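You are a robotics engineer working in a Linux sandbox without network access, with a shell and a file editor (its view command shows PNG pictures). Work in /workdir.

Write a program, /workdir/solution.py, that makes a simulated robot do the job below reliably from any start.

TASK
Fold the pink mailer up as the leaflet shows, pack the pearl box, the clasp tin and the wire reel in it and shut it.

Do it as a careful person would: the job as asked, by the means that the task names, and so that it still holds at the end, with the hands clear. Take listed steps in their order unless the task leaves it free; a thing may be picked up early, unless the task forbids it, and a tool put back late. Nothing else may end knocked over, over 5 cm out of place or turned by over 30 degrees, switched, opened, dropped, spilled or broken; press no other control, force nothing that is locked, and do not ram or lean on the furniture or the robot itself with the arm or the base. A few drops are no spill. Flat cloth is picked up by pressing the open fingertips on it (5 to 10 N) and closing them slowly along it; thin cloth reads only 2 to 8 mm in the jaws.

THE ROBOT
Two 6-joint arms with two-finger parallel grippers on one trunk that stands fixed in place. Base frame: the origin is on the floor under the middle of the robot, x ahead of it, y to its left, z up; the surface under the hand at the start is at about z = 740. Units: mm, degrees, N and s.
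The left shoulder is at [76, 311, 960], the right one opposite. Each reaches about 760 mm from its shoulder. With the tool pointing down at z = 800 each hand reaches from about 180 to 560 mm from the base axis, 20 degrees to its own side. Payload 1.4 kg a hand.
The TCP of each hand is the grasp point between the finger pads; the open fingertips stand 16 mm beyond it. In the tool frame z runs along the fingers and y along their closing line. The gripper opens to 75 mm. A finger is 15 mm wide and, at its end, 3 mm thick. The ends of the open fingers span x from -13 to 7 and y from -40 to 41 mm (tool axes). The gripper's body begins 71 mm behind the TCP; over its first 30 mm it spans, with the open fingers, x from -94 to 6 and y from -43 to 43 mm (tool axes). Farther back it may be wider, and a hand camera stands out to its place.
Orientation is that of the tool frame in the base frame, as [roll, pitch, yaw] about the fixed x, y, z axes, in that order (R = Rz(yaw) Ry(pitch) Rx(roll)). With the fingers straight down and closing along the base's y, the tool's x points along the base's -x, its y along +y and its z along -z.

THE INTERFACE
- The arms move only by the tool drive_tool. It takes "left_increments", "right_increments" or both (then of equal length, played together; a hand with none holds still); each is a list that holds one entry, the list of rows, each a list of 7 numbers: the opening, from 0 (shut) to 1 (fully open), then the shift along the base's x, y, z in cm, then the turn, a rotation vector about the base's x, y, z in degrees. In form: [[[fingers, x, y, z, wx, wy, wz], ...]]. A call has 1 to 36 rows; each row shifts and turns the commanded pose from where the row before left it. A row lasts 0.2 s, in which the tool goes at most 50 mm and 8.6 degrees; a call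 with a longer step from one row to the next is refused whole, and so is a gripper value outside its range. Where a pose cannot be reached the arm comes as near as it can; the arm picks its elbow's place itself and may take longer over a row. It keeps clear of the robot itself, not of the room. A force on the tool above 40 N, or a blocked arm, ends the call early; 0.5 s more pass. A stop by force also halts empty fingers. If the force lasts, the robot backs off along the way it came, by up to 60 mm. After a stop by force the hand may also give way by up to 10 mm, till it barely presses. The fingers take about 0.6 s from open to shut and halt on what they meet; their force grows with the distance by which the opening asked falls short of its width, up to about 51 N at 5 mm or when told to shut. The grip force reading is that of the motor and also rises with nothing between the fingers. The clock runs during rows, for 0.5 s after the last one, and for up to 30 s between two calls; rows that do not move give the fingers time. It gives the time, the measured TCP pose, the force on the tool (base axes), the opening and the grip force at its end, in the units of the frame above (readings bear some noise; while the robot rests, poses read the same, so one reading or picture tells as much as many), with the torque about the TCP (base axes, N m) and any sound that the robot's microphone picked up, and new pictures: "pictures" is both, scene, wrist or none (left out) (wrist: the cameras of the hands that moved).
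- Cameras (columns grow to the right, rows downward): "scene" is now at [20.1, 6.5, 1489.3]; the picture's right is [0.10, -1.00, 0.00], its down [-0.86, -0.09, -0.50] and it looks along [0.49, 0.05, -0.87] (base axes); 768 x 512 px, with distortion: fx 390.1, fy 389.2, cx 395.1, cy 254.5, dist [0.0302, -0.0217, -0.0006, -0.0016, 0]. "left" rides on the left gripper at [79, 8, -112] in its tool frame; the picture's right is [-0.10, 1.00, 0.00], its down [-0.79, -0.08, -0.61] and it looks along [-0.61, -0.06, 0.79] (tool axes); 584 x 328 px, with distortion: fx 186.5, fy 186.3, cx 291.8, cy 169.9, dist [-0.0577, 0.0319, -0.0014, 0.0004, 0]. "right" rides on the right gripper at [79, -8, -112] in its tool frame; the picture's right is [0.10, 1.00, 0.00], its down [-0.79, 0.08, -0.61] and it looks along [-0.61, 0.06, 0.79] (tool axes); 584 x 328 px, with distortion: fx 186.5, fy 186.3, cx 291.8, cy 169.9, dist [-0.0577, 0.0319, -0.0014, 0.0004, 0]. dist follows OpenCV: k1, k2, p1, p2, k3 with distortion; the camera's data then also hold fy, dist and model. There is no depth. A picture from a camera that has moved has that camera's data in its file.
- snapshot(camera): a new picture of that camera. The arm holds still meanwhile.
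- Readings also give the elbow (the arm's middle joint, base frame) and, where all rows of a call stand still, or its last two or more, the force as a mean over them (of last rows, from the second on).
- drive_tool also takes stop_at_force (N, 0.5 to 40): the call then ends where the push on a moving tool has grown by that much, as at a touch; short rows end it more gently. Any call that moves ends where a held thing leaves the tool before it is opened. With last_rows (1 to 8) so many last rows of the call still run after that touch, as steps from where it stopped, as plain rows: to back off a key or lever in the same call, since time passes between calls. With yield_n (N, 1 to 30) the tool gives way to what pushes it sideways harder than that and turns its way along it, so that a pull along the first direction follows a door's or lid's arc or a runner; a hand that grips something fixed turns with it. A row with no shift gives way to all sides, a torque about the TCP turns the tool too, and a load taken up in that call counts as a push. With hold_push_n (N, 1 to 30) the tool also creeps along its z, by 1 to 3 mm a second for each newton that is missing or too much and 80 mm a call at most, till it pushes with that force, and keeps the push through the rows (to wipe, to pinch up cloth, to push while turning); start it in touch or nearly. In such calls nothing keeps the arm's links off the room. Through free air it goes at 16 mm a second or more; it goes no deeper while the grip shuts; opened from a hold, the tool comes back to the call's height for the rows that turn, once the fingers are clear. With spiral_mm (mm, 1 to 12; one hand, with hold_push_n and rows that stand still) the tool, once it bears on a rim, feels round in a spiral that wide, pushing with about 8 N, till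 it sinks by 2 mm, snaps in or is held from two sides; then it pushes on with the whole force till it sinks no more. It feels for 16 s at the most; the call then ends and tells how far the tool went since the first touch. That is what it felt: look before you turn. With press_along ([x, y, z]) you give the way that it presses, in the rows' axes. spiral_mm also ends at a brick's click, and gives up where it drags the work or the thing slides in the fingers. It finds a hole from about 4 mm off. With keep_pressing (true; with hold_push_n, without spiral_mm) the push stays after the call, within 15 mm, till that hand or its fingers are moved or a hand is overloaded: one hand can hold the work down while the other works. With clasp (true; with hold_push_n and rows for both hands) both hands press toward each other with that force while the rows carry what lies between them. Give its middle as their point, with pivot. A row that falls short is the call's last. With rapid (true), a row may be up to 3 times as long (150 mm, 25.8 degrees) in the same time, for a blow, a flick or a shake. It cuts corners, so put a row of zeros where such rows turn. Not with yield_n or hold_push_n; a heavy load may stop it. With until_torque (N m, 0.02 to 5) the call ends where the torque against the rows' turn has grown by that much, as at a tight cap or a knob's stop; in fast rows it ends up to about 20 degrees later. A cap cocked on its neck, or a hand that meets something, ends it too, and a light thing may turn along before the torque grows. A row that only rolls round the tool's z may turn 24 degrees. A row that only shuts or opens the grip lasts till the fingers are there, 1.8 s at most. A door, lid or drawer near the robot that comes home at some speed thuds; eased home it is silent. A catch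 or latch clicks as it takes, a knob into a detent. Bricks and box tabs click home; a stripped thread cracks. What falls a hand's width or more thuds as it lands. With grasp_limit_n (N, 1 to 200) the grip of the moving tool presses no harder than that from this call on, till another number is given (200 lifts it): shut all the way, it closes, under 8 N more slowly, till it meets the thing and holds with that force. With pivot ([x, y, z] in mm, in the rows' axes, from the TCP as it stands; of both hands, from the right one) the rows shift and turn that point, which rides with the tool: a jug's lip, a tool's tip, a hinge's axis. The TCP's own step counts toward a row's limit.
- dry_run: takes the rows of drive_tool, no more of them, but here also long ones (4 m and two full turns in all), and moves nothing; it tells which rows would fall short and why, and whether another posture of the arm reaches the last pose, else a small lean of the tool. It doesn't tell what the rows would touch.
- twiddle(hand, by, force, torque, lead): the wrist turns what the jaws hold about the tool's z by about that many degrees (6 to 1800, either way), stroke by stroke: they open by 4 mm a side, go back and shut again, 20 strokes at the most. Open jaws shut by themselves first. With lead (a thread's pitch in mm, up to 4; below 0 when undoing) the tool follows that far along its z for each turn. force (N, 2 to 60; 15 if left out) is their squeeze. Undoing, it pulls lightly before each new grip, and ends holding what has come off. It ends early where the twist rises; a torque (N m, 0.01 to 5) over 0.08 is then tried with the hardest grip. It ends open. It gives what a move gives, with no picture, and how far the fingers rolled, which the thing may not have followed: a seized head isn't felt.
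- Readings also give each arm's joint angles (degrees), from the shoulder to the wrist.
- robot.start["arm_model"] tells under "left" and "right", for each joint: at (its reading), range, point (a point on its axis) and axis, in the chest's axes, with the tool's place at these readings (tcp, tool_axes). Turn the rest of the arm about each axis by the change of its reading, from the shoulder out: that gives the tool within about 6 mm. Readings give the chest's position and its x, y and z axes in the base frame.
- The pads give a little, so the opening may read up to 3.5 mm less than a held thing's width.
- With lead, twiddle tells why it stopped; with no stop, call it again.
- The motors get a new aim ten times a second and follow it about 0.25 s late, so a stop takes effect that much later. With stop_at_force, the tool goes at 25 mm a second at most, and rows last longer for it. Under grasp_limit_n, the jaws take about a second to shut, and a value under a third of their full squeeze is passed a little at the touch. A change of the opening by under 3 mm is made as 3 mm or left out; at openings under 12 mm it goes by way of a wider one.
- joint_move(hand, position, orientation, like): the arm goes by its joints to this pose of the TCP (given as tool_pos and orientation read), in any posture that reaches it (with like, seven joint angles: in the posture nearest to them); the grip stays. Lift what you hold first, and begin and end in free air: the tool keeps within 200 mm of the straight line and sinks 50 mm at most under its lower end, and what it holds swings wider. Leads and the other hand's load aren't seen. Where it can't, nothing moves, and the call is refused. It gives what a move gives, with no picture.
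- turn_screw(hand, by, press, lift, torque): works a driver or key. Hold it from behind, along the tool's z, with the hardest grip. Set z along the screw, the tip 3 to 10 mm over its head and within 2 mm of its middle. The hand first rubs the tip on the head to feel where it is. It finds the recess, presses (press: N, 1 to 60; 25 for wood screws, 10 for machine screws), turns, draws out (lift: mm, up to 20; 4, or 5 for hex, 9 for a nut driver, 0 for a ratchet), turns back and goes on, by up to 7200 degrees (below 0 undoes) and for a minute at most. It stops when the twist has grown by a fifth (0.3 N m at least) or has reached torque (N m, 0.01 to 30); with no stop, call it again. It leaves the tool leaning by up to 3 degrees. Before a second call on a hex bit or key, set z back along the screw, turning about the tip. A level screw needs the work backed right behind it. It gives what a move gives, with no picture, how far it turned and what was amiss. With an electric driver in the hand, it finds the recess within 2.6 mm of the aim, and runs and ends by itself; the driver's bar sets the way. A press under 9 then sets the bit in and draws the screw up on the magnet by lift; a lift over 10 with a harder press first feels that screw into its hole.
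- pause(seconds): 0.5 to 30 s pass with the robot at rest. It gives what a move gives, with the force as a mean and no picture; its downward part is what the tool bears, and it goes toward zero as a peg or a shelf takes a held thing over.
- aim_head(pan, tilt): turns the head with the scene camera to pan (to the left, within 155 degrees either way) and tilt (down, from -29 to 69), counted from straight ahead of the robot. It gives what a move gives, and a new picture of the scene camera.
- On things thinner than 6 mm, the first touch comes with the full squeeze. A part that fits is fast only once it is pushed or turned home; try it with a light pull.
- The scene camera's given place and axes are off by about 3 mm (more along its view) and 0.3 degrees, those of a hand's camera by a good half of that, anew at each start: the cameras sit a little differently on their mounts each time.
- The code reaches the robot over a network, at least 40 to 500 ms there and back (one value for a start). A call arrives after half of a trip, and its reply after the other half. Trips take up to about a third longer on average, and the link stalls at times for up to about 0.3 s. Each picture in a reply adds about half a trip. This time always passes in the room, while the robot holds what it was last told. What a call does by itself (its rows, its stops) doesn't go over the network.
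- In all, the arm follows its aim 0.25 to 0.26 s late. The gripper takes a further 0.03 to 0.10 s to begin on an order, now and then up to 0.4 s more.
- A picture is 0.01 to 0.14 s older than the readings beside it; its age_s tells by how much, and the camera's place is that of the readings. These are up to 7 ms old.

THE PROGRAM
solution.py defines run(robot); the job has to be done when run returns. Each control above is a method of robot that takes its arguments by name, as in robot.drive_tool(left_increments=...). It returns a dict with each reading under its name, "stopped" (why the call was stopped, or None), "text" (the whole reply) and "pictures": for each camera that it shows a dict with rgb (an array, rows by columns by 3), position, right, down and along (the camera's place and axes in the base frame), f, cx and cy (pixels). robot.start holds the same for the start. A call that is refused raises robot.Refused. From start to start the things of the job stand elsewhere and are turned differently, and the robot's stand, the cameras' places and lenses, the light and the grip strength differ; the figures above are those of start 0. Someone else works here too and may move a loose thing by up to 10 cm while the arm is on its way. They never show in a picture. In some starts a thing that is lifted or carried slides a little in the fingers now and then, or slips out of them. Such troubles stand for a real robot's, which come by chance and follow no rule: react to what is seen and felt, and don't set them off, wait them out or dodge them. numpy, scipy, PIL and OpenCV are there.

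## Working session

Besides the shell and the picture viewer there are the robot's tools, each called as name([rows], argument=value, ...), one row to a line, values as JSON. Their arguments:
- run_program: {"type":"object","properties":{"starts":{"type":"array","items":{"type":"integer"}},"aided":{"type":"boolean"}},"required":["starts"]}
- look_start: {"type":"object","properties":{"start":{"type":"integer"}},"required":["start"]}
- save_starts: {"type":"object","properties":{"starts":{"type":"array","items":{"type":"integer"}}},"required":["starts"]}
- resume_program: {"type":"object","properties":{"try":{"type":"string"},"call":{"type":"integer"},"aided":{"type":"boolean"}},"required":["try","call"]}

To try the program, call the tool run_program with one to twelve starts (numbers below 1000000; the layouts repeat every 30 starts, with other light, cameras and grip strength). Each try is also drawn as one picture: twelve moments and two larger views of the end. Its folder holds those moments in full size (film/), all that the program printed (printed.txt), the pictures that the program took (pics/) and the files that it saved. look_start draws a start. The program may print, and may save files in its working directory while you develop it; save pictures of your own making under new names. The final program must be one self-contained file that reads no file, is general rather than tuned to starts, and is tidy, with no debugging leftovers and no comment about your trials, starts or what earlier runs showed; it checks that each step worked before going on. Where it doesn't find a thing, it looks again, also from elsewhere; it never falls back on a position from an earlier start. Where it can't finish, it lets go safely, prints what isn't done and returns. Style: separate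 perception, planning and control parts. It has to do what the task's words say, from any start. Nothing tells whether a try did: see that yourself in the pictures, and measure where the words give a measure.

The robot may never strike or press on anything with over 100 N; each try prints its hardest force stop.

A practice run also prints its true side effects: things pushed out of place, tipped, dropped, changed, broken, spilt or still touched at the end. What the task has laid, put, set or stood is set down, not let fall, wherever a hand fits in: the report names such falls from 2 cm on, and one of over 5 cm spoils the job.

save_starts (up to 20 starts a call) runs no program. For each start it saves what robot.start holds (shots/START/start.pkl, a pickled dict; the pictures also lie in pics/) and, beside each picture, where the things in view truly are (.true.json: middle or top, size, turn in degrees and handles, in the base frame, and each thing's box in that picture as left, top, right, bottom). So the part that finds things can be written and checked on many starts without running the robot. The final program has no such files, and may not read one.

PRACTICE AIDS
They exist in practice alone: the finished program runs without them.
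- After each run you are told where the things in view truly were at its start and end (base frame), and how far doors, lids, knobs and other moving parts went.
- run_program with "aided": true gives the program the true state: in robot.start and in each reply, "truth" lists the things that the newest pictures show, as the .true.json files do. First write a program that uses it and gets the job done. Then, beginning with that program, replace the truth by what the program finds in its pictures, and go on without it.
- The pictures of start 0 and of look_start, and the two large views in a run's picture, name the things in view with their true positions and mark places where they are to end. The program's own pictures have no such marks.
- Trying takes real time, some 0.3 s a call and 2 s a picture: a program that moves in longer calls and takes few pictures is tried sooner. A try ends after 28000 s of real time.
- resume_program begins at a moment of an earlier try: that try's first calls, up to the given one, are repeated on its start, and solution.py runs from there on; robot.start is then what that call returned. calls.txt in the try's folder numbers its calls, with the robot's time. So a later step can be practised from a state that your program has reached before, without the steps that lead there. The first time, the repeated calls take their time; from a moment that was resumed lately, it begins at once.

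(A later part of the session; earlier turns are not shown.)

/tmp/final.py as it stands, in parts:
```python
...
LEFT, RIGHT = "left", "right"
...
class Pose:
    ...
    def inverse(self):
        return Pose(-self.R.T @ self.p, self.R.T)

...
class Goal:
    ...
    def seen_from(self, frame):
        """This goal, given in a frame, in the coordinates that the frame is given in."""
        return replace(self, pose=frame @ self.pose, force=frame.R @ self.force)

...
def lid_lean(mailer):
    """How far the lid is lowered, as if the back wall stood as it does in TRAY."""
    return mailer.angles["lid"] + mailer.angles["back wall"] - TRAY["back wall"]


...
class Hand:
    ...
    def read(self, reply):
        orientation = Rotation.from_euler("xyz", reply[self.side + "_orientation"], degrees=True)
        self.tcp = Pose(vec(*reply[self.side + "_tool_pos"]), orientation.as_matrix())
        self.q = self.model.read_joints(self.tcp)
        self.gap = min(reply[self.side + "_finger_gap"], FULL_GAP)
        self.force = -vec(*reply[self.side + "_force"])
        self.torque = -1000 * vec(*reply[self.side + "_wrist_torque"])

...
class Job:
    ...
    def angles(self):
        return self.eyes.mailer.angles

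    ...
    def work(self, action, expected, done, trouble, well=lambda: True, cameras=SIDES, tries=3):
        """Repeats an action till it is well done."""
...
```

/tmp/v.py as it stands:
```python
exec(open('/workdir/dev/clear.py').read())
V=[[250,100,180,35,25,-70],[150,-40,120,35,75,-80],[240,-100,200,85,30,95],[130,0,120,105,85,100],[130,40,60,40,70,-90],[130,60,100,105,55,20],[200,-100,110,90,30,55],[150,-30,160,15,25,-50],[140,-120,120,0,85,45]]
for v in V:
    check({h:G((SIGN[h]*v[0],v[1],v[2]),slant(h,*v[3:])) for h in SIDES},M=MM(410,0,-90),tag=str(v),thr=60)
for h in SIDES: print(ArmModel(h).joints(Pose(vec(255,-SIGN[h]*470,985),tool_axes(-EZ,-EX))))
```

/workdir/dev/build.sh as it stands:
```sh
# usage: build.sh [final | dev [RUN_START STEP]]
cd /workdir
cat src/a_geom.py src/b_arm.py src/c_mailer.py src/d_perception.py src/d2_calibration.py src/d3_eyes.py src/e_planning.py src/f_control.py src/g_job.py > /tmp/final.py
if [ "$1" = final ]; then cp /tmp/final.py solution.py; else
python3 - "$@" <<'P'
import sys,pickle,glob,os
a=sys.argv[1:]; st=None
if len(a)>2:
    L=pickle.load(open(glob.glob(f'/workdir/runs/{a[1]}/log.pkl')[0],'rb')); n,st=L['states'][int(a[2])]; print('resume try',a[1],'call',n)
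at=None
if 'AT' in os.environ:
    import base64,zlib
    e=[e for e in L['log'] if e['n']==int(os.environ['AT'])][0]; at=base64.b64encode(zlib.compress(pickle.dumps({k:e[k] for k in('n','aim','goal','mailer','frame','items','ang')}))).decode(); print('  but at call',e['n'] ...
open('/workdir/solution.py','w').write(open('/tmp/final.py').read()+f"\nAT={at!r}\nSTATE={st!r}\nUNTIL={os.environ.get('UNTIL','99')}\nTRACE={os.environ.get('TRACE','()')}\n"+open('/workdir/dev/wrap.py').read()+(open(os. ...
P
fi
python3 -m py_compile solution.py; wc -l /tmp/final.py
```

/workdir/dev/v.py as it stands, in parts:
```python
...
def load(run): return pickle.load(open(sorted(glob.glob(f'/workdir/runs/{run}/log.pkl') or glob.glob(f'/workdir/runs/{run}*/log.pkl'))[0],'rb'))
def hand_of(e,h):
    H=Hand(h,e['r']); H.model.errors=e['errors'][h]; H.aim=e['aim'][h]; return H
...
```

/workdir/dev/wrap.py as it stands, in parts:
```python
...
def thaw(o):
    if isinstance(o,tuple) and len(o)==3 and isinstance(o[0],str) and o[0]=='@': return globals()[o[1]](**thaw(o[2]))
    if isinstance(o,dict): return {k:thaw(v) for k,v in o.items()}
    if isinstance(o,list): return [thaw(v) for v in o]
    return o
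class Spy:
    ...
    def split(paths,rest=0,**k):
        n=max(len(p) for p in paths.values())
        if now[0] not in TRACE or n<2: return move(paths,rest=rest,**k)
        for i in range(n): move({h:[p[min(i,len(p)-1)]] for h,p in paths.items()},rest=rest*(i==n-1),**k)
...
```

run_program(starts=[17,22,23,24,26,27,28,29], aided=true)

```text
start 17: the program ran to its end; ended at 1347 s after 616 calls; force stops 0; side effects: none; picture: runs/134_start17/film.png
truly, at the start (base frame, mm): pink mailer middle [317.0, 115.0, 741.0], turned -115.0 degrees; pearl box middle [322.0, 391.0, 748.0], turned 169.0 degrees; pink mailer inside top [321.0, 113.0, 743.0], turned -115.0 degrees; clasp tin middle [519.0, 353.0, 748.0], turned -19.0 degrees; wire reel middle [263.0, -182.0, 748.0], turned 151.0 degrees; pink mailer right outer wall middle [262.0, -3.0, 741.0], turned to -0.0 degrees (shut 90.0, open 0.0); pink mailer right wall top middle [247.0, -34.0, 741.0], turned to 0.0 degrees (shut 90.0, open 0.0); pink mailer right inner wall middle [232.0, -65.0, 741.0], turned to 0.0 degrees (shut 90.0, open 0.0); pink mailer right back ear middle [344.0, -31.0, 741.0], turned to 0.0 degrees (shut 90.0, open 0.0); pink mailer right front ear middle [188.0, 43.0, 741.0], turned to -0.0 degrees (shut 90.0, open 0.0); pink mailer left front ear middle [290.0, 260.0, 741.0], turned to -0.0 degrees (shut 90.0, open 0.0); pink mailer left outer wall middle [373.0, 232.0, 741.0], turned to -0.0 degrees (shut 90.0, open 0.0); pink mailer left wall top middle [388.0, 264.0, 741.0], turned to 0.0 degrees (shut 90.0, open 0.0); pink mailer back wall middle [397.0, 77.0, 741.0], turned to -0.0 degrees (shut 90.0, open 0.0); pink mailer right lid wing middle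 [428.0, -60.0, 741.0], turned to 0.0 degrees (shut 90.0, open 0.0); pink mailer left inner wall middle [402.0, 295.0, 741.0], turned to 0.0 degrees (shut 90.0, open 0.0)
truly, at the end (base frame, mm): 
truly, parts that move: pink mailer right outer wall turns from 90 (shut) to 0 (open) degrees: -0 at the start, -0.1 to 90.4 on the way, 89.6 at the end; pink mailer right wall top turns from 90 (shut) to 0 (open) degrees: 0 at the start, -0.4 to 99.2 on the way, 84.4 at the end; pink mailer right inner wall turns from 90 (shut) to 0 (open) degrees: 0 at the start, -0.1 to 107.1 on the way, 94.9 at the end; pink mailer right back ear turns from 90 (shut) to 0 (open) degrees: 0 at the start, -50.8 to 155.9 on the way, 89.5 at the end; pink mailer right front ear turns from 90 (shut) to 0 (open) degrees: -0 at the start, -22.2 to 169.4 on the way, 89.5 at the end; pink mailer left front ear turns from 90 (shut) to 0 (open) degrees: -0 at the start, -22.2 to 165.9 on the way, 89.5 at the end; pink mailer left outer wall turns from 90 (shut) to 0 (open) degrees: -0 at the start, -0.1 to 90.5 on the way, 89.6 at the end; pink mailer left wall top turns from 90 (shut) to 0 (open) degrees: 0 at the start, -0.3 to 96.4 on the way, 82 at the end
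 setback 13 pick the item has been moved
 redo 90 front wall stays flat FW 12/12
 ! 425 snap_tabs stopped in row 4 (left hand): the held thing left the tool; the commanded pose is now the measured one
 ! 428 snap_tabs heard: click, click
 ! 464 snap_tabs heard: click, click
DONE calls 616 t 1347 cpu 63

start 22: the program ran to its end; ended at 1292 s after 644 calls; force stops 1, the hardest at 40 N; side effects: none; picture: runs/134_start22/film.png
truly, at the start (base frame, mm): pink mailer middle [427.0, 71.0, 741.0], turned -114.0 degrees; pearl box middle [433.0, 429.0, 748.0], turned 96.0 degrees; pink mailer inside top [431.0, 70.0, 743.0], turned -114.0 degrees; clasp tin middle [325.0, 268.0, 748.0], turned 35.0 degrees; wire reel middle [470.0, -259.0, 748.0], turned -128.0 degrees; pink mailer right inner wall middle [347.0, -111.0, 741.0], turned to 0.0 degrees (shut 90.0, open 0.0); pink mailer right wall top middle [361.0, -79.0, 741.0], turned to 0.0 degrees (shut 90.0, open 0.0); pink mailer right outer wall middle [375.0, -48.0, 741.0], turned to -0.0 degrees (shut 90.0, open 0.0); pink mailer left front ear middle [396.0, 216.0, 741.0], turned to -0.0 degrees (shut 90.0, open 0.0); pink mailer right front ear middle [300.0, -3.0, 741.0], turned to -0.0 degrees (shut 90.0, open 0.0); pink mailer front wall middle [347.0, 107.0, 741.0], turned to 0.0 degrees (shut 90.0, open 0.0); pink mailer right back ear middle [458.0, -73.0, 741.0], turned to 0.0 degrees (shut 90.0, open 0.0); pink mailer left outer wall middle [480.0, 190.0, 741.0], turned to -0.0 degrees (shut 90.0, open 0.0); pink mailer left wall top middle [494.0, 222.0, 741.0], turned to 0.0 degrees (shut 90.0, open 0.0); pink mailer left inner wall middle [508.0, 254.0, 741.0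], turned to 0.0 degrees (shut 90.0, open 0.0); pink mailer right lid wing middle [543.0, -100.0, 741.0], turned to 0.0 degrees (shut 90.0, open 0.0)
truly, at the end (base frame, mm): 
truly, parts that move: pink mailer right inner wall turns from 90 (shut) to 0 (open) degrees: 0 at the start, 0 to 111 on the way, 96.5 at the end; pink mailer right wall top turns from 90 (shut) to 0 (open) degrees: 0 at the start, -0.4 to 99.3 on the way, 82.9 at the end; pink mailer right outer wall turns from 90 (shut) to 0 (open) degrees: -0 at the start, -0.1 to 90.4 on the way, 89.6 at the end; pink mailer left front ear turns from 90 (shut) to 0 (open) degrees: -0 at the start, -26 to 159.6 on the way, 89.5 at the end; pink mailer right front ear turns from 90 (shut) to 0 (open) degrees: -0 at the start, -26 to 171.9 on the way, 89.5 at the end; pink mailer front wall turns from 90 (shut) to 0 (open) degrees: 0 at the start, 0 to 145.8 on the way, 89.2 at the end; pink mailer right back ear turns from 90 (shut) to 0 (open) degrees: 0 at the start, -38.4 to 154.1 on the way, 89.5 at the end; pink mailer left outer wall turns from 90 (shut) to 0 (open) degrees: -0 at the start, -0.2 to 90.5 on the way, 89.6 at the end
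 redo 72 front wall stays flat FW 11/11
 ! 82 pinch_up stopped in row 11 (right hand): the force on the tool passed its limit at 40 N (the readings are from after th
 setback 82 pinch_up stopped in row 11 (right hand): the force on the tool passed
 redo 85 front wall stays flat FW 12/13
 ! 458 snap_tabs stopped in row 4 (left hand): the held thing left the tool; the commanded pose is now the measured one
 ! 461 snap_tabs heard: click, click
 ! 497 snap_tabs heard: click, click
DONE calls 644 t 1292 cpu 63

start 23: the program ran to its end; ended at 1446 s after 682 calls; force stops 1, the hardest at 40 N; side effects: none; picture: runs/134_start23/film.png
truly, at the start (base frame, mm): pink mailer middle [462.0, 33.0, 741.0], turned -136.0 degrees; pearl box middle [612.0, 365.0, 748.0], turned -67.0 degrees; pink mailer inside top [465.0, 30.0, 743.0], turned -136.0 degrees; clasp tin middle [452.0, 272.0, 748.0], turned 104.0 degrees; wire reel middle [447.0, -290.0, 748.0], turned -135.0 degrees; pink mailer right wall top middle [345.0, -83.0, 741.0], turned to 0.0 degrees (shut 90.0, open 0.0); pink mailer right inner wall middle [320.0, -107.0, 741.0], turned to 0.0 degrees (shut 90.0, open 0.0); pink mailer right outer wall middle [369.0, -58.0, 741.0], turned to -0.0 degrees (shut 90.0, open 0.0); pink mailer right front ear middle [316.0, 11.0, 741.0], turned to -0.0 degrees (shut 90.0, open 0.0); pink mailer right back ear middle [437.0, -113.0, 741.0], turned to 0.0 degrees (shut 90.0, open 0.0); pink mailer front wall middle [401.0, 95.0, 741.0], turned to 0.0 degrees (shut 90.0, open 0.0); pink mailer left front ear middle [487.0, 179.0, 741.0], turned to -0.0 degrees (shut 90.0, open 0.0); pink mailer back wall middle [524.0, -30.0, 741.0],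 turned to -0.0 degrees (shut 90.0, open 0.0); pink mailer right lid wing middle [506.0, -169.0, 741.0], turned to 0.0 degrees (shut 90.0, open 0.0); pink mailer left outer wall middle [555.0, 124.0, 741.0], turned to -0.0 degrees (shut 90.0, open 0.0); pink mailer lid middle [584.0, -92.0, 741.0], turned to -0.0 degrees (shut 90.0, open 0.0)
truly, at the end (base frame, mm): 
truly, parts that move: pink mailer right wall top turns from 90 (shut) to 0 (open) degrees: 0 at the start, -0.4 to 99.2 on the way, 83.5 at the end; pink mailer right inner wall turns from 90 (shut) to 0 (open) degrees: 0 at the start, 0 to 106.8 on the way, 95.9 at the end; pink mailer right outer wall turns from 90 (shut) to 0 (open) degrees: -0 at the start, -0.1 to 90.4 on the way, 89.6 at the end; pink mailer right front ear turns from 90 (shut) to 0 (open) degrees: -0 at the start, -19.2 to 170.4 on the way, 89.5 at the end; pink mailer right back ear turns from 90 (shut) to 0 (open) degrees: 0 at the start, -38.8 to 151.9 on the way, 89.5 at the end; pink mailer front wall turns from 90 (shut) to 0 (open) degrees: 0 at the start, 0 to 143.6 on the way, 89.3 at the end; pink mailer left front ear turns from 90 (shut) to 0 (open) degrees: -0 at the start, -19.2 to 171.8 on the way, 89.5 at the end; pink mailer back wall turns from 90 (shut) to 0 (open) degrees: -0 at the start, -0.1 to 149.6 on the way, 91 at the end
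 setback 49 confirm the mailer has been moved
 ! 92 seat_pinch stopped in row 2 (right hand): the force on the tool passed its limit at 40 N (the readings are from after the
 setback 92 seat_pinch stopped in row 2 (right hand): the force on the tool passed 
 redo 98 front wall stays flat FW -2/1
 ! 486 snap_tabs stopped in row 2 (left hand): the held thing left the tool; the commanded pose is now the measured one
 ! 489 snap_tabs heard: click, click
 ! 522 snap_tabs stopped in row 4 (right hand): the held thing left the tool; the commanded pose is now the measured one
 ! 525 snap_tabs heard: click, click
DONE calls 682 t 1446 cpu 62

start 24: the program ran to its end; ended at 1364 s after 684 calls; force stops 0; side effects: none; picture: runs/134_start24/film.png
truly, at the start (base frame, mm): pink mailer middle [461.0, -42.0, 741.0], turned -125.0 degrees; pearl box middle [341.0, 184.0, 748.0], turned -98.0 degrees; pink mailer inside top [464.0, -44.0, 743.0], turned -125.0 degrees; clasp tin middle [598.0, 325.0, 748.0], turned -156.0 degrees; wire reel middle [487.0, -345.0, 748.0], turned 100.0 degrees; pink mailer right front ear middle [321.0, -91.0, 741.0], turned to -0.0 degrees (shut 90.0, open 0.0); pink mailer right wall top middle [367.0, -178.0, 741.0], turned to 0.0 degrees (shut 90.0, open 0.0); pink mailer right outer wall middle [387.0, -149.0, 741.0], turned to -0.0 degrees (shut 90.0, open 0.0); pink mailer right inner wall middle [347.0, -206.0, 741.0], turned to 0.0 degrees (shut 90.0, open 0.0); pink mailer left front ear middle [458.0, 106.0, 741.0], turned to -0.0 degrees (shut 90.0, open 0.0); pink mailer front wall middle [389.0, 8.0, 741.0], turned to 0.0 degrees (shut 90.0, open 0.0); pink mailer right back ear middle [464.0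, -190.0, 741.0], turned to 0.0 degrees (shut 90.0, open 0.0); pink mailer left outer wall middle [535.0, 65.0, 741.0], turned to -0.0 degrees (shut 90.0, open 0.0); pink mailer left wall top middle [555.0, 93.0, 741.0], turned to 0.0 degrees (shut 90.0, open 0.0); pink mailer left inner wall middle [574.0, 122.0, 741.0], turned to 0.0 degrees (shut 90.0, open 0.0); pink mailer back wall middle [533.0, -92.0, 741.0], turned to -0.0 degrees (shut 90.0, open 0.0)
truly, at the end (base frame, mm): 
truly, parts that move: pink mailer right front ear turns from 90 (shut) to 0 (open) degrees: -0 at the start, -27.9 to 171.9 on the way, 89.5 at the end; pink mailer right wall top turns from 90 (shut) to 0 (open) degrees: 0 at the start, -0.1 to 98.4 on the way, 82.8 at the end; pink mailer right outer wall turns from 90 (shut) to 0 (open) degrees: -0 at the start, -0.2 to 89.8 on the way, 89.6 at the end; pink mailer right inner wall turns from 90 (shut) to 0 (open) degrees: 0 at the start, 0 to 105.9 on the way, 96.6 at the end; pink mailer left front ear turns from 90 (shut) to 0 (open) degrees: -0 at the start, -27.9 to 166.2 on the way, 89.5 at the end; pink mailer front wall turns from 90 (shut) to 0 (open) degrees: 0 at the start, -0.1 to 147 on the way, 89.2 at the end; pink mailer right back ear turns from 90 (shut) to 0 (open) degrees: 0 at the start, -53.6 to 153.5 on the way, 89.5 at the end; pink mailer left outer wall turns from 90 (shut) to 0 (open) degrees: -0 at the start, -0.1 to 90.4 on the way, 89.6 at the end
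 redo 105 front wall stays flat FW 15/16
 ! 464 snap_tabs heard: click, click
 ! 496 snap_tabs stopped in row 2 (right hand): the held thing left the tool; the commanded pose is now the measured one
 ! 499 snap_tabs heard: click, click
 setback 531 check_grip the item is not in the jaws
DONE calls 684 t 1364 cpu 62

start 26: the program ran to its end; ended at 1291 s after 671 calls; force stops 0; side effects: none; picture: runs/134_start26/film.png
truly, at the start (base frame, mm): pink mailer middle [384.0, 91.0, 741.0], turned -101.0 degrees; pearl box middle [293.0, 481.0, 748.0], turned -104.0 degrees; pink mailer inside top [388.0, 91.0, 743.0], turned -101.0 degrees; clasp tin middle [301.0, 369.0, 748.0], turned -86.0 degrees; wire reel middle [452.0, -239.0, 748.0], turned -92.0 degrees; pink mailer right front ear middle [277.0, -10.0, 741.0], turned to -0.0 degrees (shut 90.0, open 0.0); pink mailer right outer wall middle [361.0, -36.0, 741.0], turned to -0.0 degrees (shut 90.0, open 0.0); pink mailer right wall top middle [354.0, -71.0, 741.0], turned to 0.0 degrees (shut 90.0, open 0.0); pink mailer left front ear middle [321.0, 225.0, 741.0], turned to -0.0 degrees (shut 90.0, open 0.0); pink mailer front wall middle [298.0, 108.0, 741.0], turned to 0.0 degrees (shut 90.0, open 0.0); pink mailer right inner wall middle [348.0, -104.0, 741.0], turned to 0.0 degrees (shut 90.0, open 0.0); pink mailer left wall top middle [415.0, 254.0, 741.0], turned to 0.0 degrees (shut 90.0, open 0.0); pink mailer left inner wall middle [421.0, 287.0, 741.0], turned to 0.0 degrees (shut 90.0, open 0.0); pink mailer right back ear middle [448.0, -42.0, 741.0], turned to 0.0 degrees (shut 90.0, open 0.0); pink mailer left outer wall middle [408.0, 219.0, 741.0], turned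 to -0.0 degrees (shut 90.0, open 0.0); pink mailer back wall middle [471.0, 75.0, 741.0], turned to -0.0 degrees (shut 90.0, open 0.0)
truly, at the end (base frame, mm): pink mailer middle [465.0, -3.0, 741.0], turned -88.0 degrees; pearl box middle [460.0, 1.0, 751.0], turned -178.0 degrees; clasp tin middle [464.0, 57.0, 751.0], turned 170.0 degrees; pink mailer right wall top middle [468.0, -98.0, 805.0], turned to 83.8 degrees (shut 90.0, open 0.0); pink mailer left wall top middle [461.0, 92.0, 805.0], turned to 81.1 degrees (shut 90.0, open 0.0); pink mailer right lid wing middle [464.0, -91.0, 796.0], turned to 88.7 degrees (shut 90.0, open 0.0); pink mailer left lid wing middle [457.0, 84.0, 796.0], turned to 88.7 degrees (shut 90.0, open 0.0); pink mailer right outer wall middle [469.0, -102.0, 773.0], turned to 89.6 degrees (shut 90.0, open 0.0); pink mailer right inner wall middle [468.0, -95.0, 774.0], turned to 95.5 degrees (shut 90.0, open 0.0); pink mailer left outer wall middle [461.0, 95.0, 773.0], turned to 89.6 degrees (shut 90.0, open 0.0); pink mailer left inner wall middle [461.0, 88.0, 775.0], turned to 98.1 degrees (shut 90.0, open 0.0); pink mailer tuck flap middle [393.0, -6.0, 814.0], turned to 56.2 degrees (shut 90.0, open 0.0); pink mailer lid middle [467.0, -3.0, 819.0], turned to 73.8 degrees (shut 90.0, open 0.0); pink mailer front wall middle [409.0, -5.0, 773.0], turned to 90.8 degrees (shut 90.0, open 0.0)
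truly, parts that move: pink mailer right front ear turns from 90 (shut) to 0 (open) degrees: -0 at the start, -21.1 to 172 on the way, 89.5 at the end; pink mailer right outer wall turns from 90 (shut) to 0 (open) degrees: -0 at the start, -0.1 to 90.4 on the way, 89.6 at the end; pink mailer right wall top turns from 90 (shut) to 0 (open) degrees: 0 at the start, -0.3 to 99.2 on the way, 83.8 at the end; pink mailer left front ear turns from 90 (shut) to 0 (open) degrees: -0 at the start, -21.1 to 165.4 on the way, 89.5 at the end; pink mailer front wall turns from 90 (shut) to 0 (open) degrees: 0 at the start, 0 to 144.1 on the way, 90.8 at the end; pink mailer right inner wall turns from 90 (shut) to 0 (open) degrees: 0 at the start, 0 to 105.8 on the way, 95.5 at the end; pink mailer left wall top turns from 90 (shut) to 0 (open) degrees: 0 at the start, -0.2 to 93.9 on the way, 81.1 at the end; pink mailer left inner wall turns from 90 (shut) to 0 (open) degrees: 0 at the start, 0 to 111.2 on the way, 98.1 at the end
 ! 433 snap_tabs stopped in row 3 (left hand): the held thing left the tool; the commanded pose is now the measured one
 ! 444 snap_tabs heard: click, click
 ! 478 snap_tabs stopped in row 2 (right hand): the held thing left the tool; the commanded pose is now the measured one
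 ! 479 snap_tabs stopped in row 2 (right hand): the held thing left the tool; the commanded pose is now the measured one
 ! 482 snap_tabs heard: click, click
 redo 629 tuck does not go in lid 52/55 tuck 67/61
 redo 650 tuck does not go in lid 69/70 tuck 64/61
 redo 671 tuck does not go in lid 72/74 tuck 59/56
 redo 671 tuck does not go in lid 72/74 tuck 59/56
FAILED step 10 671 Failure('the tuck does not go in')
calls 671 t 1290 cpu 63

start 27: the program ran to its end; ended at 1347 s after 652 calls; force stops 1, the hardest at 40 N; side effects: none; picture: runs/134_start27/film.png
truly, at the start (base frame, mm): pink mailer middle [449.0, -20.0, 741.0], turned -85.0 degrees; pearl box middle [375.0, 267.0, 748.0], turned 97.0 degrees; pink mailer inside top [453.0, -19.0, 743.0], turned -85.0 degrees; clasp tin middle [408.0, 431.0, 748.0], turned -54.0 degrees; wire reel middle [524.0, -398.0, 748.0], turned -23.0 degrees; pink mailer front wall middle [362.0, -27.0, 741.0], turned to 0.0 degrees (shut 90.0, open 0.0); pink mailer right front ear middle [373.0, -146.0, 741.0], turned to -0.0 degrees (shut 90.0, open 0.0); pink mailer right outer wall middle [460.0, -149.0, 741.0], turned to -0.0 degrees (shut 90.0, open 0.0); pink mailer right wall top middle [463.0, -184.0, 741.0], turned to 0.0 degrees (shut 90.0, open 0.0); pink mailer left front ear middle [353.0, 93.0, 741.0], turned to -0.0 degrees (shut 90.0, open 0.0); pink mailer right inner wall middle [466.0, -218.0, 741.0], turned to 0.0 degrees (shut 90.0, open 0.0); pink mailer right back ear middle [546.0, -132.0, 741.0], turned to 0.0 degrees (shut 90.0, open 0.0); pink mailer back wall middle [537.0, -12.0, 741.0], turned to -0.0 degrees (shut 90.0, open 0.0); pink mailer left outer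 wall middle [438.0, 110.0, 741.0], turned to -0.0 degrees (shut 90.0, open 0.0); pink mailer left inner wall middle [433.0, 179.0, 741.0], turned to 0.0 degrees (shut 90.0, open 0.0); pink mailer left wall top middle [436.0, 145.0, 741.0], turned to 0.0 degrees (shut 90.0, open 0.0)
truly, at the end (base frame, mm): 
truly, parts that move: pink mailer front wall turns from 90 (shut) to 0 (open) degrees: 0 at the start, 0 to 147.5 on the way, 89.2 at the end; pink mailer right front ear turns from 90 (shut) to 0 (open) degrees: -0 at the start, -29.9 to 168.5 on the way, 89.5 at the end; pink mailer right outer wall turns from 90 (shut) to 0 (open) degrees: -0 at the start, -0.1 to 90.4 on the way, 89.6 at the end; pink mailer right wall top turns from 90 (shut) to 0 (open) degrees: 0 at the start, -0.1 to 99 on the way, 81.6 at the end; pink mailer left front ear turns from 90 (shut) to 0 (open) degrees: -0 at the start, -29.9 to 167.8 on the way, 89.5 at the end; pink mailer right inner wall turns from 90 (shut) to 0 (open) degrees: 0 at the start, 0 to 109.8 on the way, 97.7 at the end; pink mailer right back ear turns from 90 (shut) to 0 (open) degrees: 0 at the start, -64.8 to 157.8 on the way, 89.5 at the end; pink mailer back wall turns from 90 (shut) to 0 (open) degrees: -0 at the start, -0.1 to 157 on the way, 91.2 at the end
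 setback 19 check_grip the item is not in the jaws
 ! 74 seat_pinch stopped in row 2 (right hand): the force on the tool passed its limit at 40 N (the readings are from after the
 setback 74 seat_pinch stopped in row 2 (right hand): the force on the tool passed 
 redo 80 front wall stays flat FW -2/1
 ! 455 snap_tabs heard: click, click
 ! 457 snap_tabs left hand out of reach, approached as far as the arm can: row 1 (row 1: the arm can't take that pose from this
 setback 457 snap_tabs a pose is out of reach
 ! 490 snap_tabs stopped in row 2 (right hand): the held thing left the tool; the commanded pose is now the measured one
 ! 493 snap_tabs heard: click, click
 setback 536 pick the item has been moved
DONE calls 652 t 1346 cpu 62

start 28: the program ran to its end; ended at 1297 s after 623 calls; force stops 0; side effects: none; picture: runs/134_start28/film.png
truly, at the start (base frame, mm): pink mailer middle [327.0, 26.0, 741.0], turned -67.0 degrees; pearl box middle [367.0, 294.0, 748.0], turned 52.0 degrees; pink mailer inside top [331.0, 28.0, 743.0], turned -67.0 degrees; clasp tin middle [391.0, 425.0, 748.0], turned -2.0 degrees; wire reel middle [443.0, -224.0, 748.0], turned -56.0 degrees; pink mailer front wall middle [246.0, -8.0, 741.0], turned to 0.0 degrees (shut 90.0, open 0.0); pink mailer right front ear middle [294.0, -118.0, 741.0], turned to -0.0 degrees (shut 90.0, open 0.0); pink mailer left wall top middle [263.0, 178.0, 741.0], turned to 0.0 degrees (shut 90.0, open 0.0); pink mailer left inner wall middle [249.0, 209.0, 741.0], turned to 0.0 degrees (shut 90.0, open 0.0); pink mailer left outer wall middle [276.0, 146.0, 741.0], turned to -0.0 degrees (shut 90.0, open 0.0); pink mailer left back ear middle [360.0, 170.0, 741.0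], turned to 0.0 degrees (shut 90.0, open 0.0); pink mailer right outer wall middle [378.0, -93.0, 741.0], turned to -0.0 degrees (shut 90.0, open 0.0); pink mailer left front ear middle [200.0, 103.0, 741.0], turned to -0.0 degrees (shut 90.0, open 0.0); pink mailer right wall top middle [391.0, -126.0, 741.0], turned to 0.0 degrees (shut 90.0, open 0.0); pink mailer back wall middle [408.0, 61.0, 741.0], turned to -0.0 degrees (shut 90.0, open 0.0); pink mailer right inner wall middle [405.0, -157.0, 741.0], turned to 0.0 degrees (shut 90.0, open 0.0)
truly, at the end (base frame, mm): 
truly, parts that move: pink mailer front wall turns from 90 (shut) to 0 (open) degrees: 0 at the start, 0 to 146.1 on the way, 89.3 at the end; pink mailer right front ear turns from 90 (shut) to 0 (open) degrees: -0 at the start, -27 to 169.4 on the way, 89.5 at the end; pink mailer left wall top turns from 90 (shut) to 0 (open) degrees: 0 at the start, -0.3 to 98.7 on the way, 81.8 at the end; pink mailer left inner wall turns from 90 (shut) to 0 (open) degrees: 0 at the start, -0.1 to 111.8 on the way, 97.5 at the end; pink mailer left outer wall turns from 90 (shut) to 0 (open) degrees: -0 at the start, -0.1 to 90.4 on the way, 89.6 at the end; pink mailer left back ear turns from 90 (shut) to 0 (open) degrees: 0 at the start, -64.5 to 154.3 on the way, 89.5 at the end; pink mailer right outer wall turns from 90 (shut) to 0 (open) degrees: -0 at the start, -0.1 to 90.3 on the way, 89.6 at the end; pink mailer left front ear turns from 90 (shut) to 0 (open) degrees: -0 at the start, -27 to 170.7 on the way, 89.5 at the end
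 redo 73 front wall stays flat FW -0/0
 redo 90 front wall stays flat FW 12/13
 ! 433 snap_tabs heard: click, click
 ! 462 snap_tabs stopped in row 3 (right hand): the held thing left the tool; the commanded pose is now the measured one
 ! 473 snap_tabs heard: click, click
DONE calls 623 t 1297 cpu 65

start 29: the program ran to its end; ended at 1569 s after 668 calls; force stops 1, the hardest at 40 N; side effects: none; picture: runs/134_start29/film.png
truly, at the start (base frame, mm): pink mailer middle [473.0, 31.0, 741.0], turned -65.0 degrees; pearl box middle [410.0, 314.0, 748.0], turned -34.0 degrees; pink mailer inside top [477.0, 33.0, 743.0], turned -65.0 degrees; clasp tin middle [635.0, 306.0, 748.0], turned 80.0 degrees; wire reel middle [630.0, -265.0, 748.0], turned -48.0 degrees; pink mailer left inner wall middle [389.0, 211.0, 741.0], turned to 0.0 degrees (shut 90.0, open 0.0); pink mailer left wall top middle [403.0, 180.0, 741.0], turned to 0.0 degrees (shut 90.0, open 0.0); pink mailer left outer wall middle [418.0, 149.0, 741.0], turned to -0.0 degrees (shut 90.0, open 0.0); pink mailer left front ear middle [344.0, 103.0, 741.0], turned to -0.0 degrees (shut 90.0, open 0.0); pink mailer front wall middle [394.0, -6.0, 741.0], turned to 0.0 degrees (shut 90.0, open 0.0); pink mailer left back ear middle [501.0, 177.0, 741.0], turned to 0.0 degrees (shut 90.0, open 0.0); pink mailer right front ear middle [446.0, -114.0, 741.0], turned to -0.0 degrees (shut 90.0, open 0.0); pink mailer left lid wing middle [585.0, 205.0, 741.0], turned to 0.0 degrees (shut 90.0, open 0.0); pink mailer back wall middle [553.0, 69.0, 741.0], turned to -0.0 degrees (shut 90.0, open 0.0); pink mailer right outer wall middle [529.0, -86.0, 741.0], turned to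 -0.0 degrees (shut 90.0, open 0.0); pink mailer right wall top middle [544.0, -118.0, 741.0], turned to 0.0 degrees (shut 90.0, open 0.0)
truly, at the end (base frame, mm): 
truly, parts that move: pink mailer left inner wall turns from 90 (shut) to 0 (open) degrees: 0 at the start, 0 to 108.9 on the way, 97.2 at the end; pink mailer left wall top turns from 90 (shut) to 0 (open) degrees: 0 at the start, -0.2 to 98 on the way, 82.2 at the end; pink mailer left outer wall turns from 90 (shut) to 0 (open) degrees: -0 at the start, -0.1 to 90.4 on the way, 89.6 at the end; pink mailer left front ear turns from 90 (shut) to 0 (open) degrees: -0 at the start, -31.9 to 166.4 on the way, 89.5 at the end; pink mailer front wall turns from 90 (shut) to 0 (open) degrees: 0 at the start, 0 to 147.9 on the way, 89.3 at the end; pink mailer left back ear turns from 90 (shut) to 0 (open) degrees: 0 at the start, -58.1 to 153.7 on the way, 89.5 at the end; pink mailer right front ear turns from 90 (shut) to 0 (open) degrees: -0 at the start, -31.9 to 167.4 on the way, 89.5 at the end; pink mailer left lid wing turns from 90 (shut) to 0 (open) degrees: 0 at the start, 0 to 91.4 on the way, 89 at the end
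 setback 17 check_grip the item is not in the jaws
 ! 92 seat_pinch stopped in row 2 (right hand): the force on the tool passed its limit at 40 N (the readings are from after the
 setback 92 seat_pinch stopped in row 2 (right hand): the force on the tool passed 
 redo 98 front wall stays flat FW -0/1
 ! 464 snap_tabs heard: click, click
 ! 497 snap_tabs stopped in row 3 (right hand): the held thing left the tool; the commanded pose is now the measured one
 ! 500 snap_tabs heard: click, click
 setback 545 pick the item has been moved
DONE calls 668 t 1569 cpu 64
```

```bash
cd /workdir && tail -12 runs/134_start26/verbose.txt; cat dev/v.py; python3 dev/v.py 134_start26 590 632 r lid,tuck
```

```text
-- 8 rolling and locking the right side wall 456 915.1
495 attempt [433.   1.] -92 d[-1.  0.] -1 t0 ROW 90/90 RWT 71/84 RIW 97/96 BW 93/89? FW 89/89 lid -20/-14 RLW -12/-9
-- 9 packing the three things 495 986.5
-- 10 shutting the lid 540 1077.3
543 shut [430.   0.] -92 d[-1.  0.] 0 t0 lid -21/-15 tuck 1/-1 LLW -4/0 RLW -11/-9
554 take_front_wall [430.  -0.] -90 d[-1. -0.] 0 t0
577 attempt [431.   2.] -90 d[-2. -0.] 0 t0 lid -9/-7 tuck 45/49
592 lower_wings_in [446.   3.] -88 d[-1. -0.] -0 t0 lid 31/33 tuck 48/49 LLW 88/90 RLW 88/87
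607 attempt [447.   1.] -89 d[-2.  0.] 0 t0 lid 42/45 tuck 65/61 LLW 77/88 RLW 88/88
629 attempt [456.   2.] -89 d[-2. -1.] -0 t0 lid 52/55 tuck 67/61
650 attempt [459.   1.] -89 d[-2. -1.] 0 t0 lid 69/70 tuck 64/61
671 attempt [464.  -4.] -88 d[-1. -1.] -0 t0 lid 72/74 tuck 59/56
import sys,glob,pickle,json
src=open('/tmp/final.py').read(); exec(src); w=open('/workdir/dev/wrap.py').read(); exec(w[:w.index('class Spy')])
def load(run): return pickle.load(open(sorted(glob.glob(f'/workdir/runs/{run}/log.pkl') or glob.glob(f'/workdir/runs/{run}*/log.pkl'))[0],'rb'))
def hand_of(e,h):
    H=Hand(h,e['r']); H.model.errors=e['errors'][h]; H.aim=e['aim'][h]; return H
def show(run,a,b,sides='lr',keys=None):
    prev=None
    for e in load(run)['log']:
        if not a<=e['n']<=b: continue
        F=thaw(e['frame']); o=f"{e['n']} {e['where'][:9]}"
        if 'left_tool_pos' in e['r']:
            for h in SIDES:
                if h[0] not in sides: continue
                H=hand_of(e,h); t=F.inverse()@H.tip; g=thaw(e['goal'][h]).seen_from(F.inverse())
                o+=f" {h[0]}{t.p} e{t.p-g.pose.p} F{F.R.T@H.force} g{H.gap:.0f}"
        if 'scene' in e['r']['pictures'] and e['raw']:
            o+=f" => {[int(v) for v in e['raw']['centre'][:2]]} {e['raw']['yaw']:.0f} t{e['raw']['tilt']} "+' '.join(f'{abbr(k)}{v:.0f}'+'?'*(k not in e['fresh']) for k,v in sorted(e['ang'].items()) if (abbr(k) in keys if keys else abs(v)>2))
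        if e['call']=='snapshot' and 'scene' not in e['r']['pictures']: continue
        import re; o=re.sub(r'\s+',' ',o).replace('[ ','[').replace('.','').replace('-0','0')
        if e['call']=='snapshot' and prev: prev+=o[o.find(' =>'):] if '=>' in o else ''
        else:
            if prev: print(prev)
            prev=o
    print(prev)
if __name__=='__main__':
    a=sys.argv; show(a[1],int(a[2]),int(a[3]),a[4] if len(a)>4 else 'lr',a[5].split(',') if len(a)>5 else None)
590 leave_win r[203 -51 187] e[3 -1 -3] F[0 0 0] g12 => [447, 3] -88 t0 lid33 tuck49
593 lower_win r[88 -14 184] e[3 -1 -4] F[-1 2 1] g22
594 lower_win r[17 -2 168] e[2 1 1] F[0 0 -1] g22
595 lower_win r[16 -2 165] e[1 0 -2] F[-1 0 -1] g22
596 lower_win r[14 -3 165] e[-1 0 -2] F[-1 0 0] g22
597 lower_win r[15 -2 165] e[0 1 -2] F[-1 2 0] g22
598 lower_win r[16 -4 159] e[1 -1 0] F[1 -2 -4] g22
599 leave_win r[16 -4 159] e[1 -1 0] F[0 -1 -3] g22
600 leave_win r[16 -4 158] e[1 -1 -1] F[0 0 -2] g22
601 leave_win r[17 -4 157] e[2 -1 -1] F[0 1 -4] g22
602 lower_win r[17 -36 119] e[2 -3 -6] F[1 -1 -3] g22
603 lower_win r[16 -6 178] e[1 0 -3] F[0 3 0] g22
604 lower_win r[203 -60 186] e[2 2 -4] F[0 -3 0] g22 => [449, 1] -89 t0 lid45 tuck61
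608 tuck_in r[83 -33 159] e[2 -1 -5] F[-1 2 0] g74
609 tuck_in r[81 -32 163] e[0 0 0] F[-2 5 1] g74 => [449, 1] -89 t0 lid45 tuck61
611 tuck_in r[14 -23 133] e[3 -1 1] F[-2 4 1] g74
612 tuck_in r[9 -23 129] e[-2 -1 -2] F[0 0 1] g74
613 tuck_in r[11 -21 129] e[0 1 -2] F[1 0 0] g74
614 tuck_in r[11 -22 129] e[0 0 -2] F[1 -1 0] g74
615 tuck_in r[11 -24 113] e[0 -2 3] F[-1 3 0] g74
616 tuck_in r[12 -22 111] e[1 -5 7] F[-1 2 -1] g74
617 tuck_in r[11 -24 104] e[0 -9 -1] F[0 0 -2] g69
618 tuck_in r[11 -23 100] e[0 -11 -2] F[3 -2 -4] g62
619 tuck_in r[12 -20 97] e[1 -13 -3] F[3 -3 -6] g54
620 tuck_in r[10 -24 95] e[-1 -12 4] F[1 0 -4] g54
621 tuck_in r[11 -28 79] e[0 -13 0] F[0 1 -7] g54
622 tuck_in r[12 -30 75] e[1 -14 -4] F[1 1 -5] g53
623 tuck_in r[12 -30 75] e[1 -14 -4] F[0 2 -4] g53
624 tuck_in r[14 -34 78] e[3 -8 -5] F[0 1 -3] g72
625 tuck_in r[11 -23 159] e[0 -1 -1] F[0 1 1] g72
626 tuck_in r[201 -63 190] e[0 -1 0] F[0 -5 -1] g72 => [458, 3] -89 t0 lid55 tuck61
630 tuck_in r[82 -40 139] e[1 0 -1] F[0 1 0] g72 => [458, 3] -89 t0 lid55 tuck61
632 tuck_in r[12 -29 110] e[1 1 1] F[0 -4 0] g72
```

View /workdir/runs/134_start26/film.png

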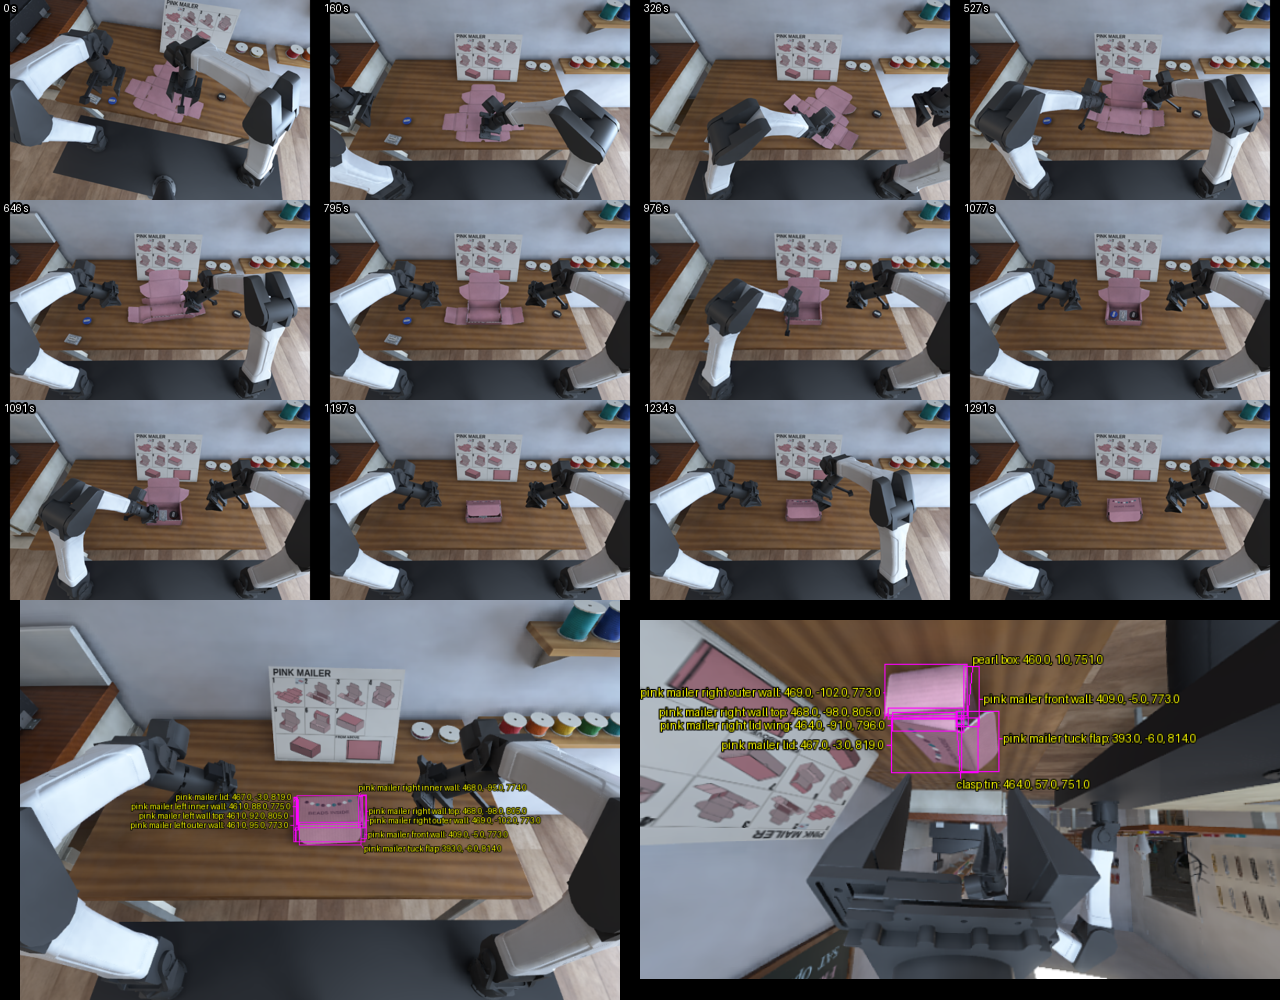

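```bash
cd /workdir && cat > dev/tk.py <<'E'
exec(open('/workdir/dev/v.py').read().split("if __name__")[0])
for d in sorted(glob.glob('/workdir/runs/1[3-9]*/log.pkl')):
    name=d.split('/')[-2]
    if int(name[:3])<int(sys.argv[1]): continue
    L=pickle.load(open(d,'rb')); E=[e for e in L['log'] if e['where']=='tuck_in' and 'left_tool_pos' in e['r']]
    if not E: continue
    n0=E[0]['n']; lk=[l for l in L['looks'] if l['n']<=n0][-1]; m=thaw(lk['after']); tr=[e for e in L['log'] if e['n']==lk['n']][0]
    o=f"{name} lean {lid_lean(m):.0f} BW {m.angles['back wall']:.0f}/{tr['ang']['back wall']:.0f} lid {m.angles['lid']:.0f}/{tr['ang']['lid']:.0f} tuck {m.angles['tuck']:.0f}/{tr['ang']['tuck']:.0f} |"
    seq=[]
    for e in E:
        if e['n']>n0+20: break
        F=thaw(e['frame']); H=hand_of(e,RIGHT); t=F.inverse()@H.tip; g=thaw(e['goal'][RIGHT]).seen_from(F.inverse())
        if np.linalg.norm(g.force)>0: d_=t.p-g.pose.p; seq.append(f"{d_[1]:.0f},{d_[2]:.0f}")
    nx=[l for l in L['looks'] if l['n']>n0][0]; t2=[e for e in L['log'] if e['n']==nx['n']][0]
    print(o,' '.join(seq),f"| dx {t2['raw']['centre'][0]-tr['raw']['centre'][0]:.0f} lid {t2['ang']['lid']:.0f} tuck {t2['ang']['tuck']:.0f}")
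E
python3 dev/tk.py 131
```

```text
131_start10 lean 42 BW 94/91 lid 36/40 tuck 73/67 | -2,0 -3,0 0,-2 -4,-3 -6,-3 -6,-2 -4,-3 -4,-4 -6,-3 -5,-4 | dx -10 lid 67 tuck 104
131_start11 lean 47 BW 93/91 lid 42/45 tuck 72/67 | -1,4 -2,6 -6,-1 -8,-3 -10,-4 -10,-5 -7,-6 -7,-7 -10,-5 -11,-7 | dx -13 lid 72 tuck 102
131_start5 lean 45 BW 93/91 lid 40/42 tuck 70/66 | -2,7 -2,6 -3,1 -7,1 -9,-0 -9,-1 -8,-2 -3,-5 | dx -8 lid 69 tuck 103
131_start7 lean 46 BW 94/91 lid 40/43 tuck 72/68 | -4,2 -3,3 -6,-1 -10,-3 -12,-5 -12,-6 -10,-5 -12,-5 -12,-5 -11,-10 | dx -11 lid 73 tuck 102
132_start12 lean 47 BW 96/91 lid 39/46 tuck 69/61 | -3,3 -4,4 -8,-1 -11,-3 -13,-5 -7,1 -7,-4 -7,-7 -8,-6 -10,-8 | dx -10 lid 73 tuck 101
133_start13 lean 46 BW 93/91 lid 40/44 tuck 64/60 | -2,0 -6,4 -10,0 -13,-2 -15,-3 -13,4 -4,13 1,-0 1,-1 11,-8 | dx 3 lid 72 tuck 102
133_start15 lean 46 BW 94/91 lid 41/45 tuck 67/61 | -2,3 -5,2 -8,-2 -12,-4 -15,-4 -9,0 -3,-3 -4,-5 -5,-3 -6,-7 | dx -7 lid 72 tuck 102
133_start18 lean 45 BW 94/91 lid 39/42 tuck 64/61 | 1,7 -4,5 -6,2 -8,-0 -12,-2 -11,-3 -9,-4 -10,-6 -11,-5 -10,-7 | dx -9 lid 72 tuck 102
133_start19 lean 44 BW 93/91 lid 40/42 tuck 62/60 | 0,4 -5,2 -8,1 -11,-0 -11,-1 -11,-3 -9,-4 -9,-3 -10,-3 -10,-9 | dx -12 lid 74 tuck 101
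133_start20 lean 46 BW 94/91 lid 40/44 tuck 67/60 | -2,2 -5,5 -8,1 -11,-1 -13,-3 -7,2 -9,-4 -8,-2 -9,-2 -3,-8 | dx 3 lid 75 tuck 101
134_start17 lean 46 BW 94/91 lid 40/43 tuck 62/59 | -2,1 -7,4 -10,1 -12,-1 -13,-3 -6,-2 -5,-3 -6,-5 -6,-5 -4,-6 | dx -9 lid 69 tuck 102
134_start22 lean 45 BW 93/91 lid 40/42 tuck 60/59 | 2,5 -5,5 -7,4 -10,2 -14,-1 -8,3 -5,0 2,-1 | dx 5 lid 69 tuck 104
134_start23 lean 45 BW 93/91 lid 40/42 tuck 62/60 | -1,3 -4,6 -7,2 -9,-0 -11,-2 -11,-4 -9,-6 -9,-5 -10,-5 -11,-9 | dx -12 lid 74 tuck 100
134_start24 lean 46 BW 93/91 lid 40/43 tuck 62/61 | -4,1 -6,7 -8,3 -11,1 -14,-1 -13,4 -6,-1 -0,-4 | dx 5 lid 72 tuck 103
134_start26 lean 48 BW 93/91 lid 42/45 tuck 65/61 | -2,3 -5,7 -9,-1 -11,-2 -13,-3 -12,4 -13,-0 -14,-4 -14,-4 -8,-5 | dx 9 lid 55 tuck 61
134_start27 lean 46 BW 93/91 lid 41/43 tuck 65/61 | -2,2 -5,5 -8,-0 -12,-2 -10,-3 -9,-5 -6,-3 -7,-2 2,-8 | dx 5 lid 74 tuck 101
134_start28 lean 45 BW 93/91 lid 40/43 tuck 66/61 | -1,5 -5,6 -7,2 -10,0 -12,-1 -11,-3 -8,-5 -8,-4 -8,-4 -10,-8 | dx -10 lid 74 tuck 101
134_start29 lean 47 BW 93/91 lid 42/44 tuck 66/63 | -3,5 -4,8 -8,3 -11,0 -11,-1 -11,-2 -10,-3 -10,-5 -11,-4 -11,-8 | dx -12 lid 72 tuck 102
```

```bash
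cd /workdir && cat > dev/xt.py <<'E'

def go(job):
    job.work(job.tuck_in, {"lid": 63, "tuck": 105}, lambda: lid_lean(job.mailer) > 52 and job.angles["tuck"] > 85, "the tuck does not go in")
E
AT=607 EXP=dev/xt.py TRACE="(10,)" sh dev/build.sh dev 134_start26 10; cat src/c_mailer.py
```

```text
resume try 134_start26 call 540
  but at call 607
2321 /tmp/final.py
# ======================================================================================
# Model of the mailer
# ======================================================================================

CARD = 3.0
HALF_WIDTH, HALF_DEPTH, WALL = 98.2, 56.5, 63.0
HEM, TABS = ("outer wall", "wall top", "inner wall"), 2    # of each side wall
FRONT, BACK = "front", "back"
END_SIGN = {FRONT: -1, BACK: 1}


@dataclass
class Panel:
    """A panel of the flat blank: it hangs on its parent by a crease and reaches outward from it."""
    parent: str
    crease: np.ndarray
    outward: np.ndarray
    outline: np.ndarray

    @property
    def axis(self):
        return vec(self.outward[1], -self.outward[0], 0)

    @property
    def length(self):
        return ((self.outline - self.crease) @ self.outward).max()


def blank_panels():
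    def panel(parent, crease, outward, outline):
        return Panel(parent, vec(*crease, 0), outward, np.array([(x, y, 0.0) for x, y in outline]))

    def mirrored(half):
        return half + [(-x, y) for x, y in half[::-1]]

    notch = [(11.5 * sin(a), -119.5 + 11.5 * cos(a)) for a in (12, 38, 64, 90)]
    corner = [(60 + 22 * cos(a), 264 + 22 * sin(a)) for a in np.linspace(0, 90, 5)]
    ear = [(95, 59.5), (146.8, 59.5), (146.8, 102), (121, 117), (95, 117.8)]
    panels = {
        "base": panel(None, (0, 0), EY, mirrored([(98.2, -56.5), (98.2, 56.5)])),
        "front wall": panel("base", (0, -56.5), -EY, mirrored(notch + [(95, -119.5), (95, -56.5)])),
        "back wall": panel("base", (0, 56.5), EY, mirrored([(95, 56.5), (95, 119.5)])),
        "lid": panel("back wall", (0, 119.5), EY, mirrored([(87, 119.5), (87, 229)])),
        "tuck": panel("lid", (0, 229), EY, mirrored([(81, 229)] + corner))}
    for side, sign in SIGN.items():
        for name, parent, crease, outline in (
                ("front ear", "front wall", (95, -88), [(x, -y) for x, y in ear[::-1]]),
                ("back ear", "back wall", (95, 88), ear),
                ("outer wall", "base", (98.2, 0),
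                 [(98.2, -58.2), (161.2, -58.2), (161.2, 58.2), (98.2, 58.2)]),
                ("wall top", side + " outer wall", (161.2, 0),
                 [(161.2, -55.5), (168.1, -54.6), (168.1, 54.6), (161.2, 55.5)]),
                ("inner wall", side + " wall top", (168.1, 0),
                 [(168.1, -54.6), (229.7, -52), (229.7, 52), (168.1, 54.6)]),
                ("lid wing", "lid", (87, 190),
                 [(87, 122), (97, 124.5), (107, 130.3), (118, 140), (130, 154.5), (139.3, 170),
                  (139.3, 205.5), (87, 224)])):
            panels[f"{side} {name}"] = panel(parent, (sign * crease[0], crease[1]), sign * EX,
                                             [(sign * x, y) for x, y in outline[::sign]])
    return panels


PANELS = blank_panels()
CREASES = [name for name in PANELS if name != "base"]


@dataclass
class Mailer:
    """Where the mailer lies and how far each crease is folded."""
    frame: Pose
    angles: dict = field(default_factory=lambda: dict.fromkeys(CREASES, 0.0))

    def folded(self, angles):
        return Mailer(self.frame, {**self.angles, **angles})

    def placed(self, frame):
        return Mailer(frame, self.angles)

    def placements(self):
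        """For each panel, the pose that takes its middle plane from the blank to the mailer's frame."""
        poses = {"base": Pose(EZ * CARD / 2)}
        for name in CREASES:
            panel = PANELS[name]
            fold = Pose(np.zeros(3)).turned(panel.axis * self.angles[name], panel.crease)
            poses[name] = poses[panel.parent] @ fold
        return poses

    def corners(self):
        return self.frame.apply(np.vstack([pose.apply(PANELS[name].outline)
                                           for name, pose in self.placements().items()]))


ITEM_HEIGHT = 16.0


@dataclass
class Item:
    """A thing to be packed, the width at which it is gripped, and where it lies.

    Its colour reaches from its top down to the height `coloured_from`.
    """
    name: str
    footprint: np.ndarray
    width: float
    round: bool
    coloured_from: float
    pose: Pose = None

    def corners(self, pose=None):
        return (pose or self.pose).apply(np.vstack([self.footprint + EZ * z
                                                    for z in (self.coloured_from, ITEM_HEIGHT)]))


def things_to_pack():
    circle = np.array([(cos(a), sin(a), 0) for a in range(0, 360, 20)])
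    return [Item("pearl box", np.array(list(product((-35, 35), (-23, 23), [0.0]))), 46, False, 3),
            Item("clasp tin", 22 * circle, 44, True, 6), Item("wire reel", 24 * circle, 48, True, 13)]
```

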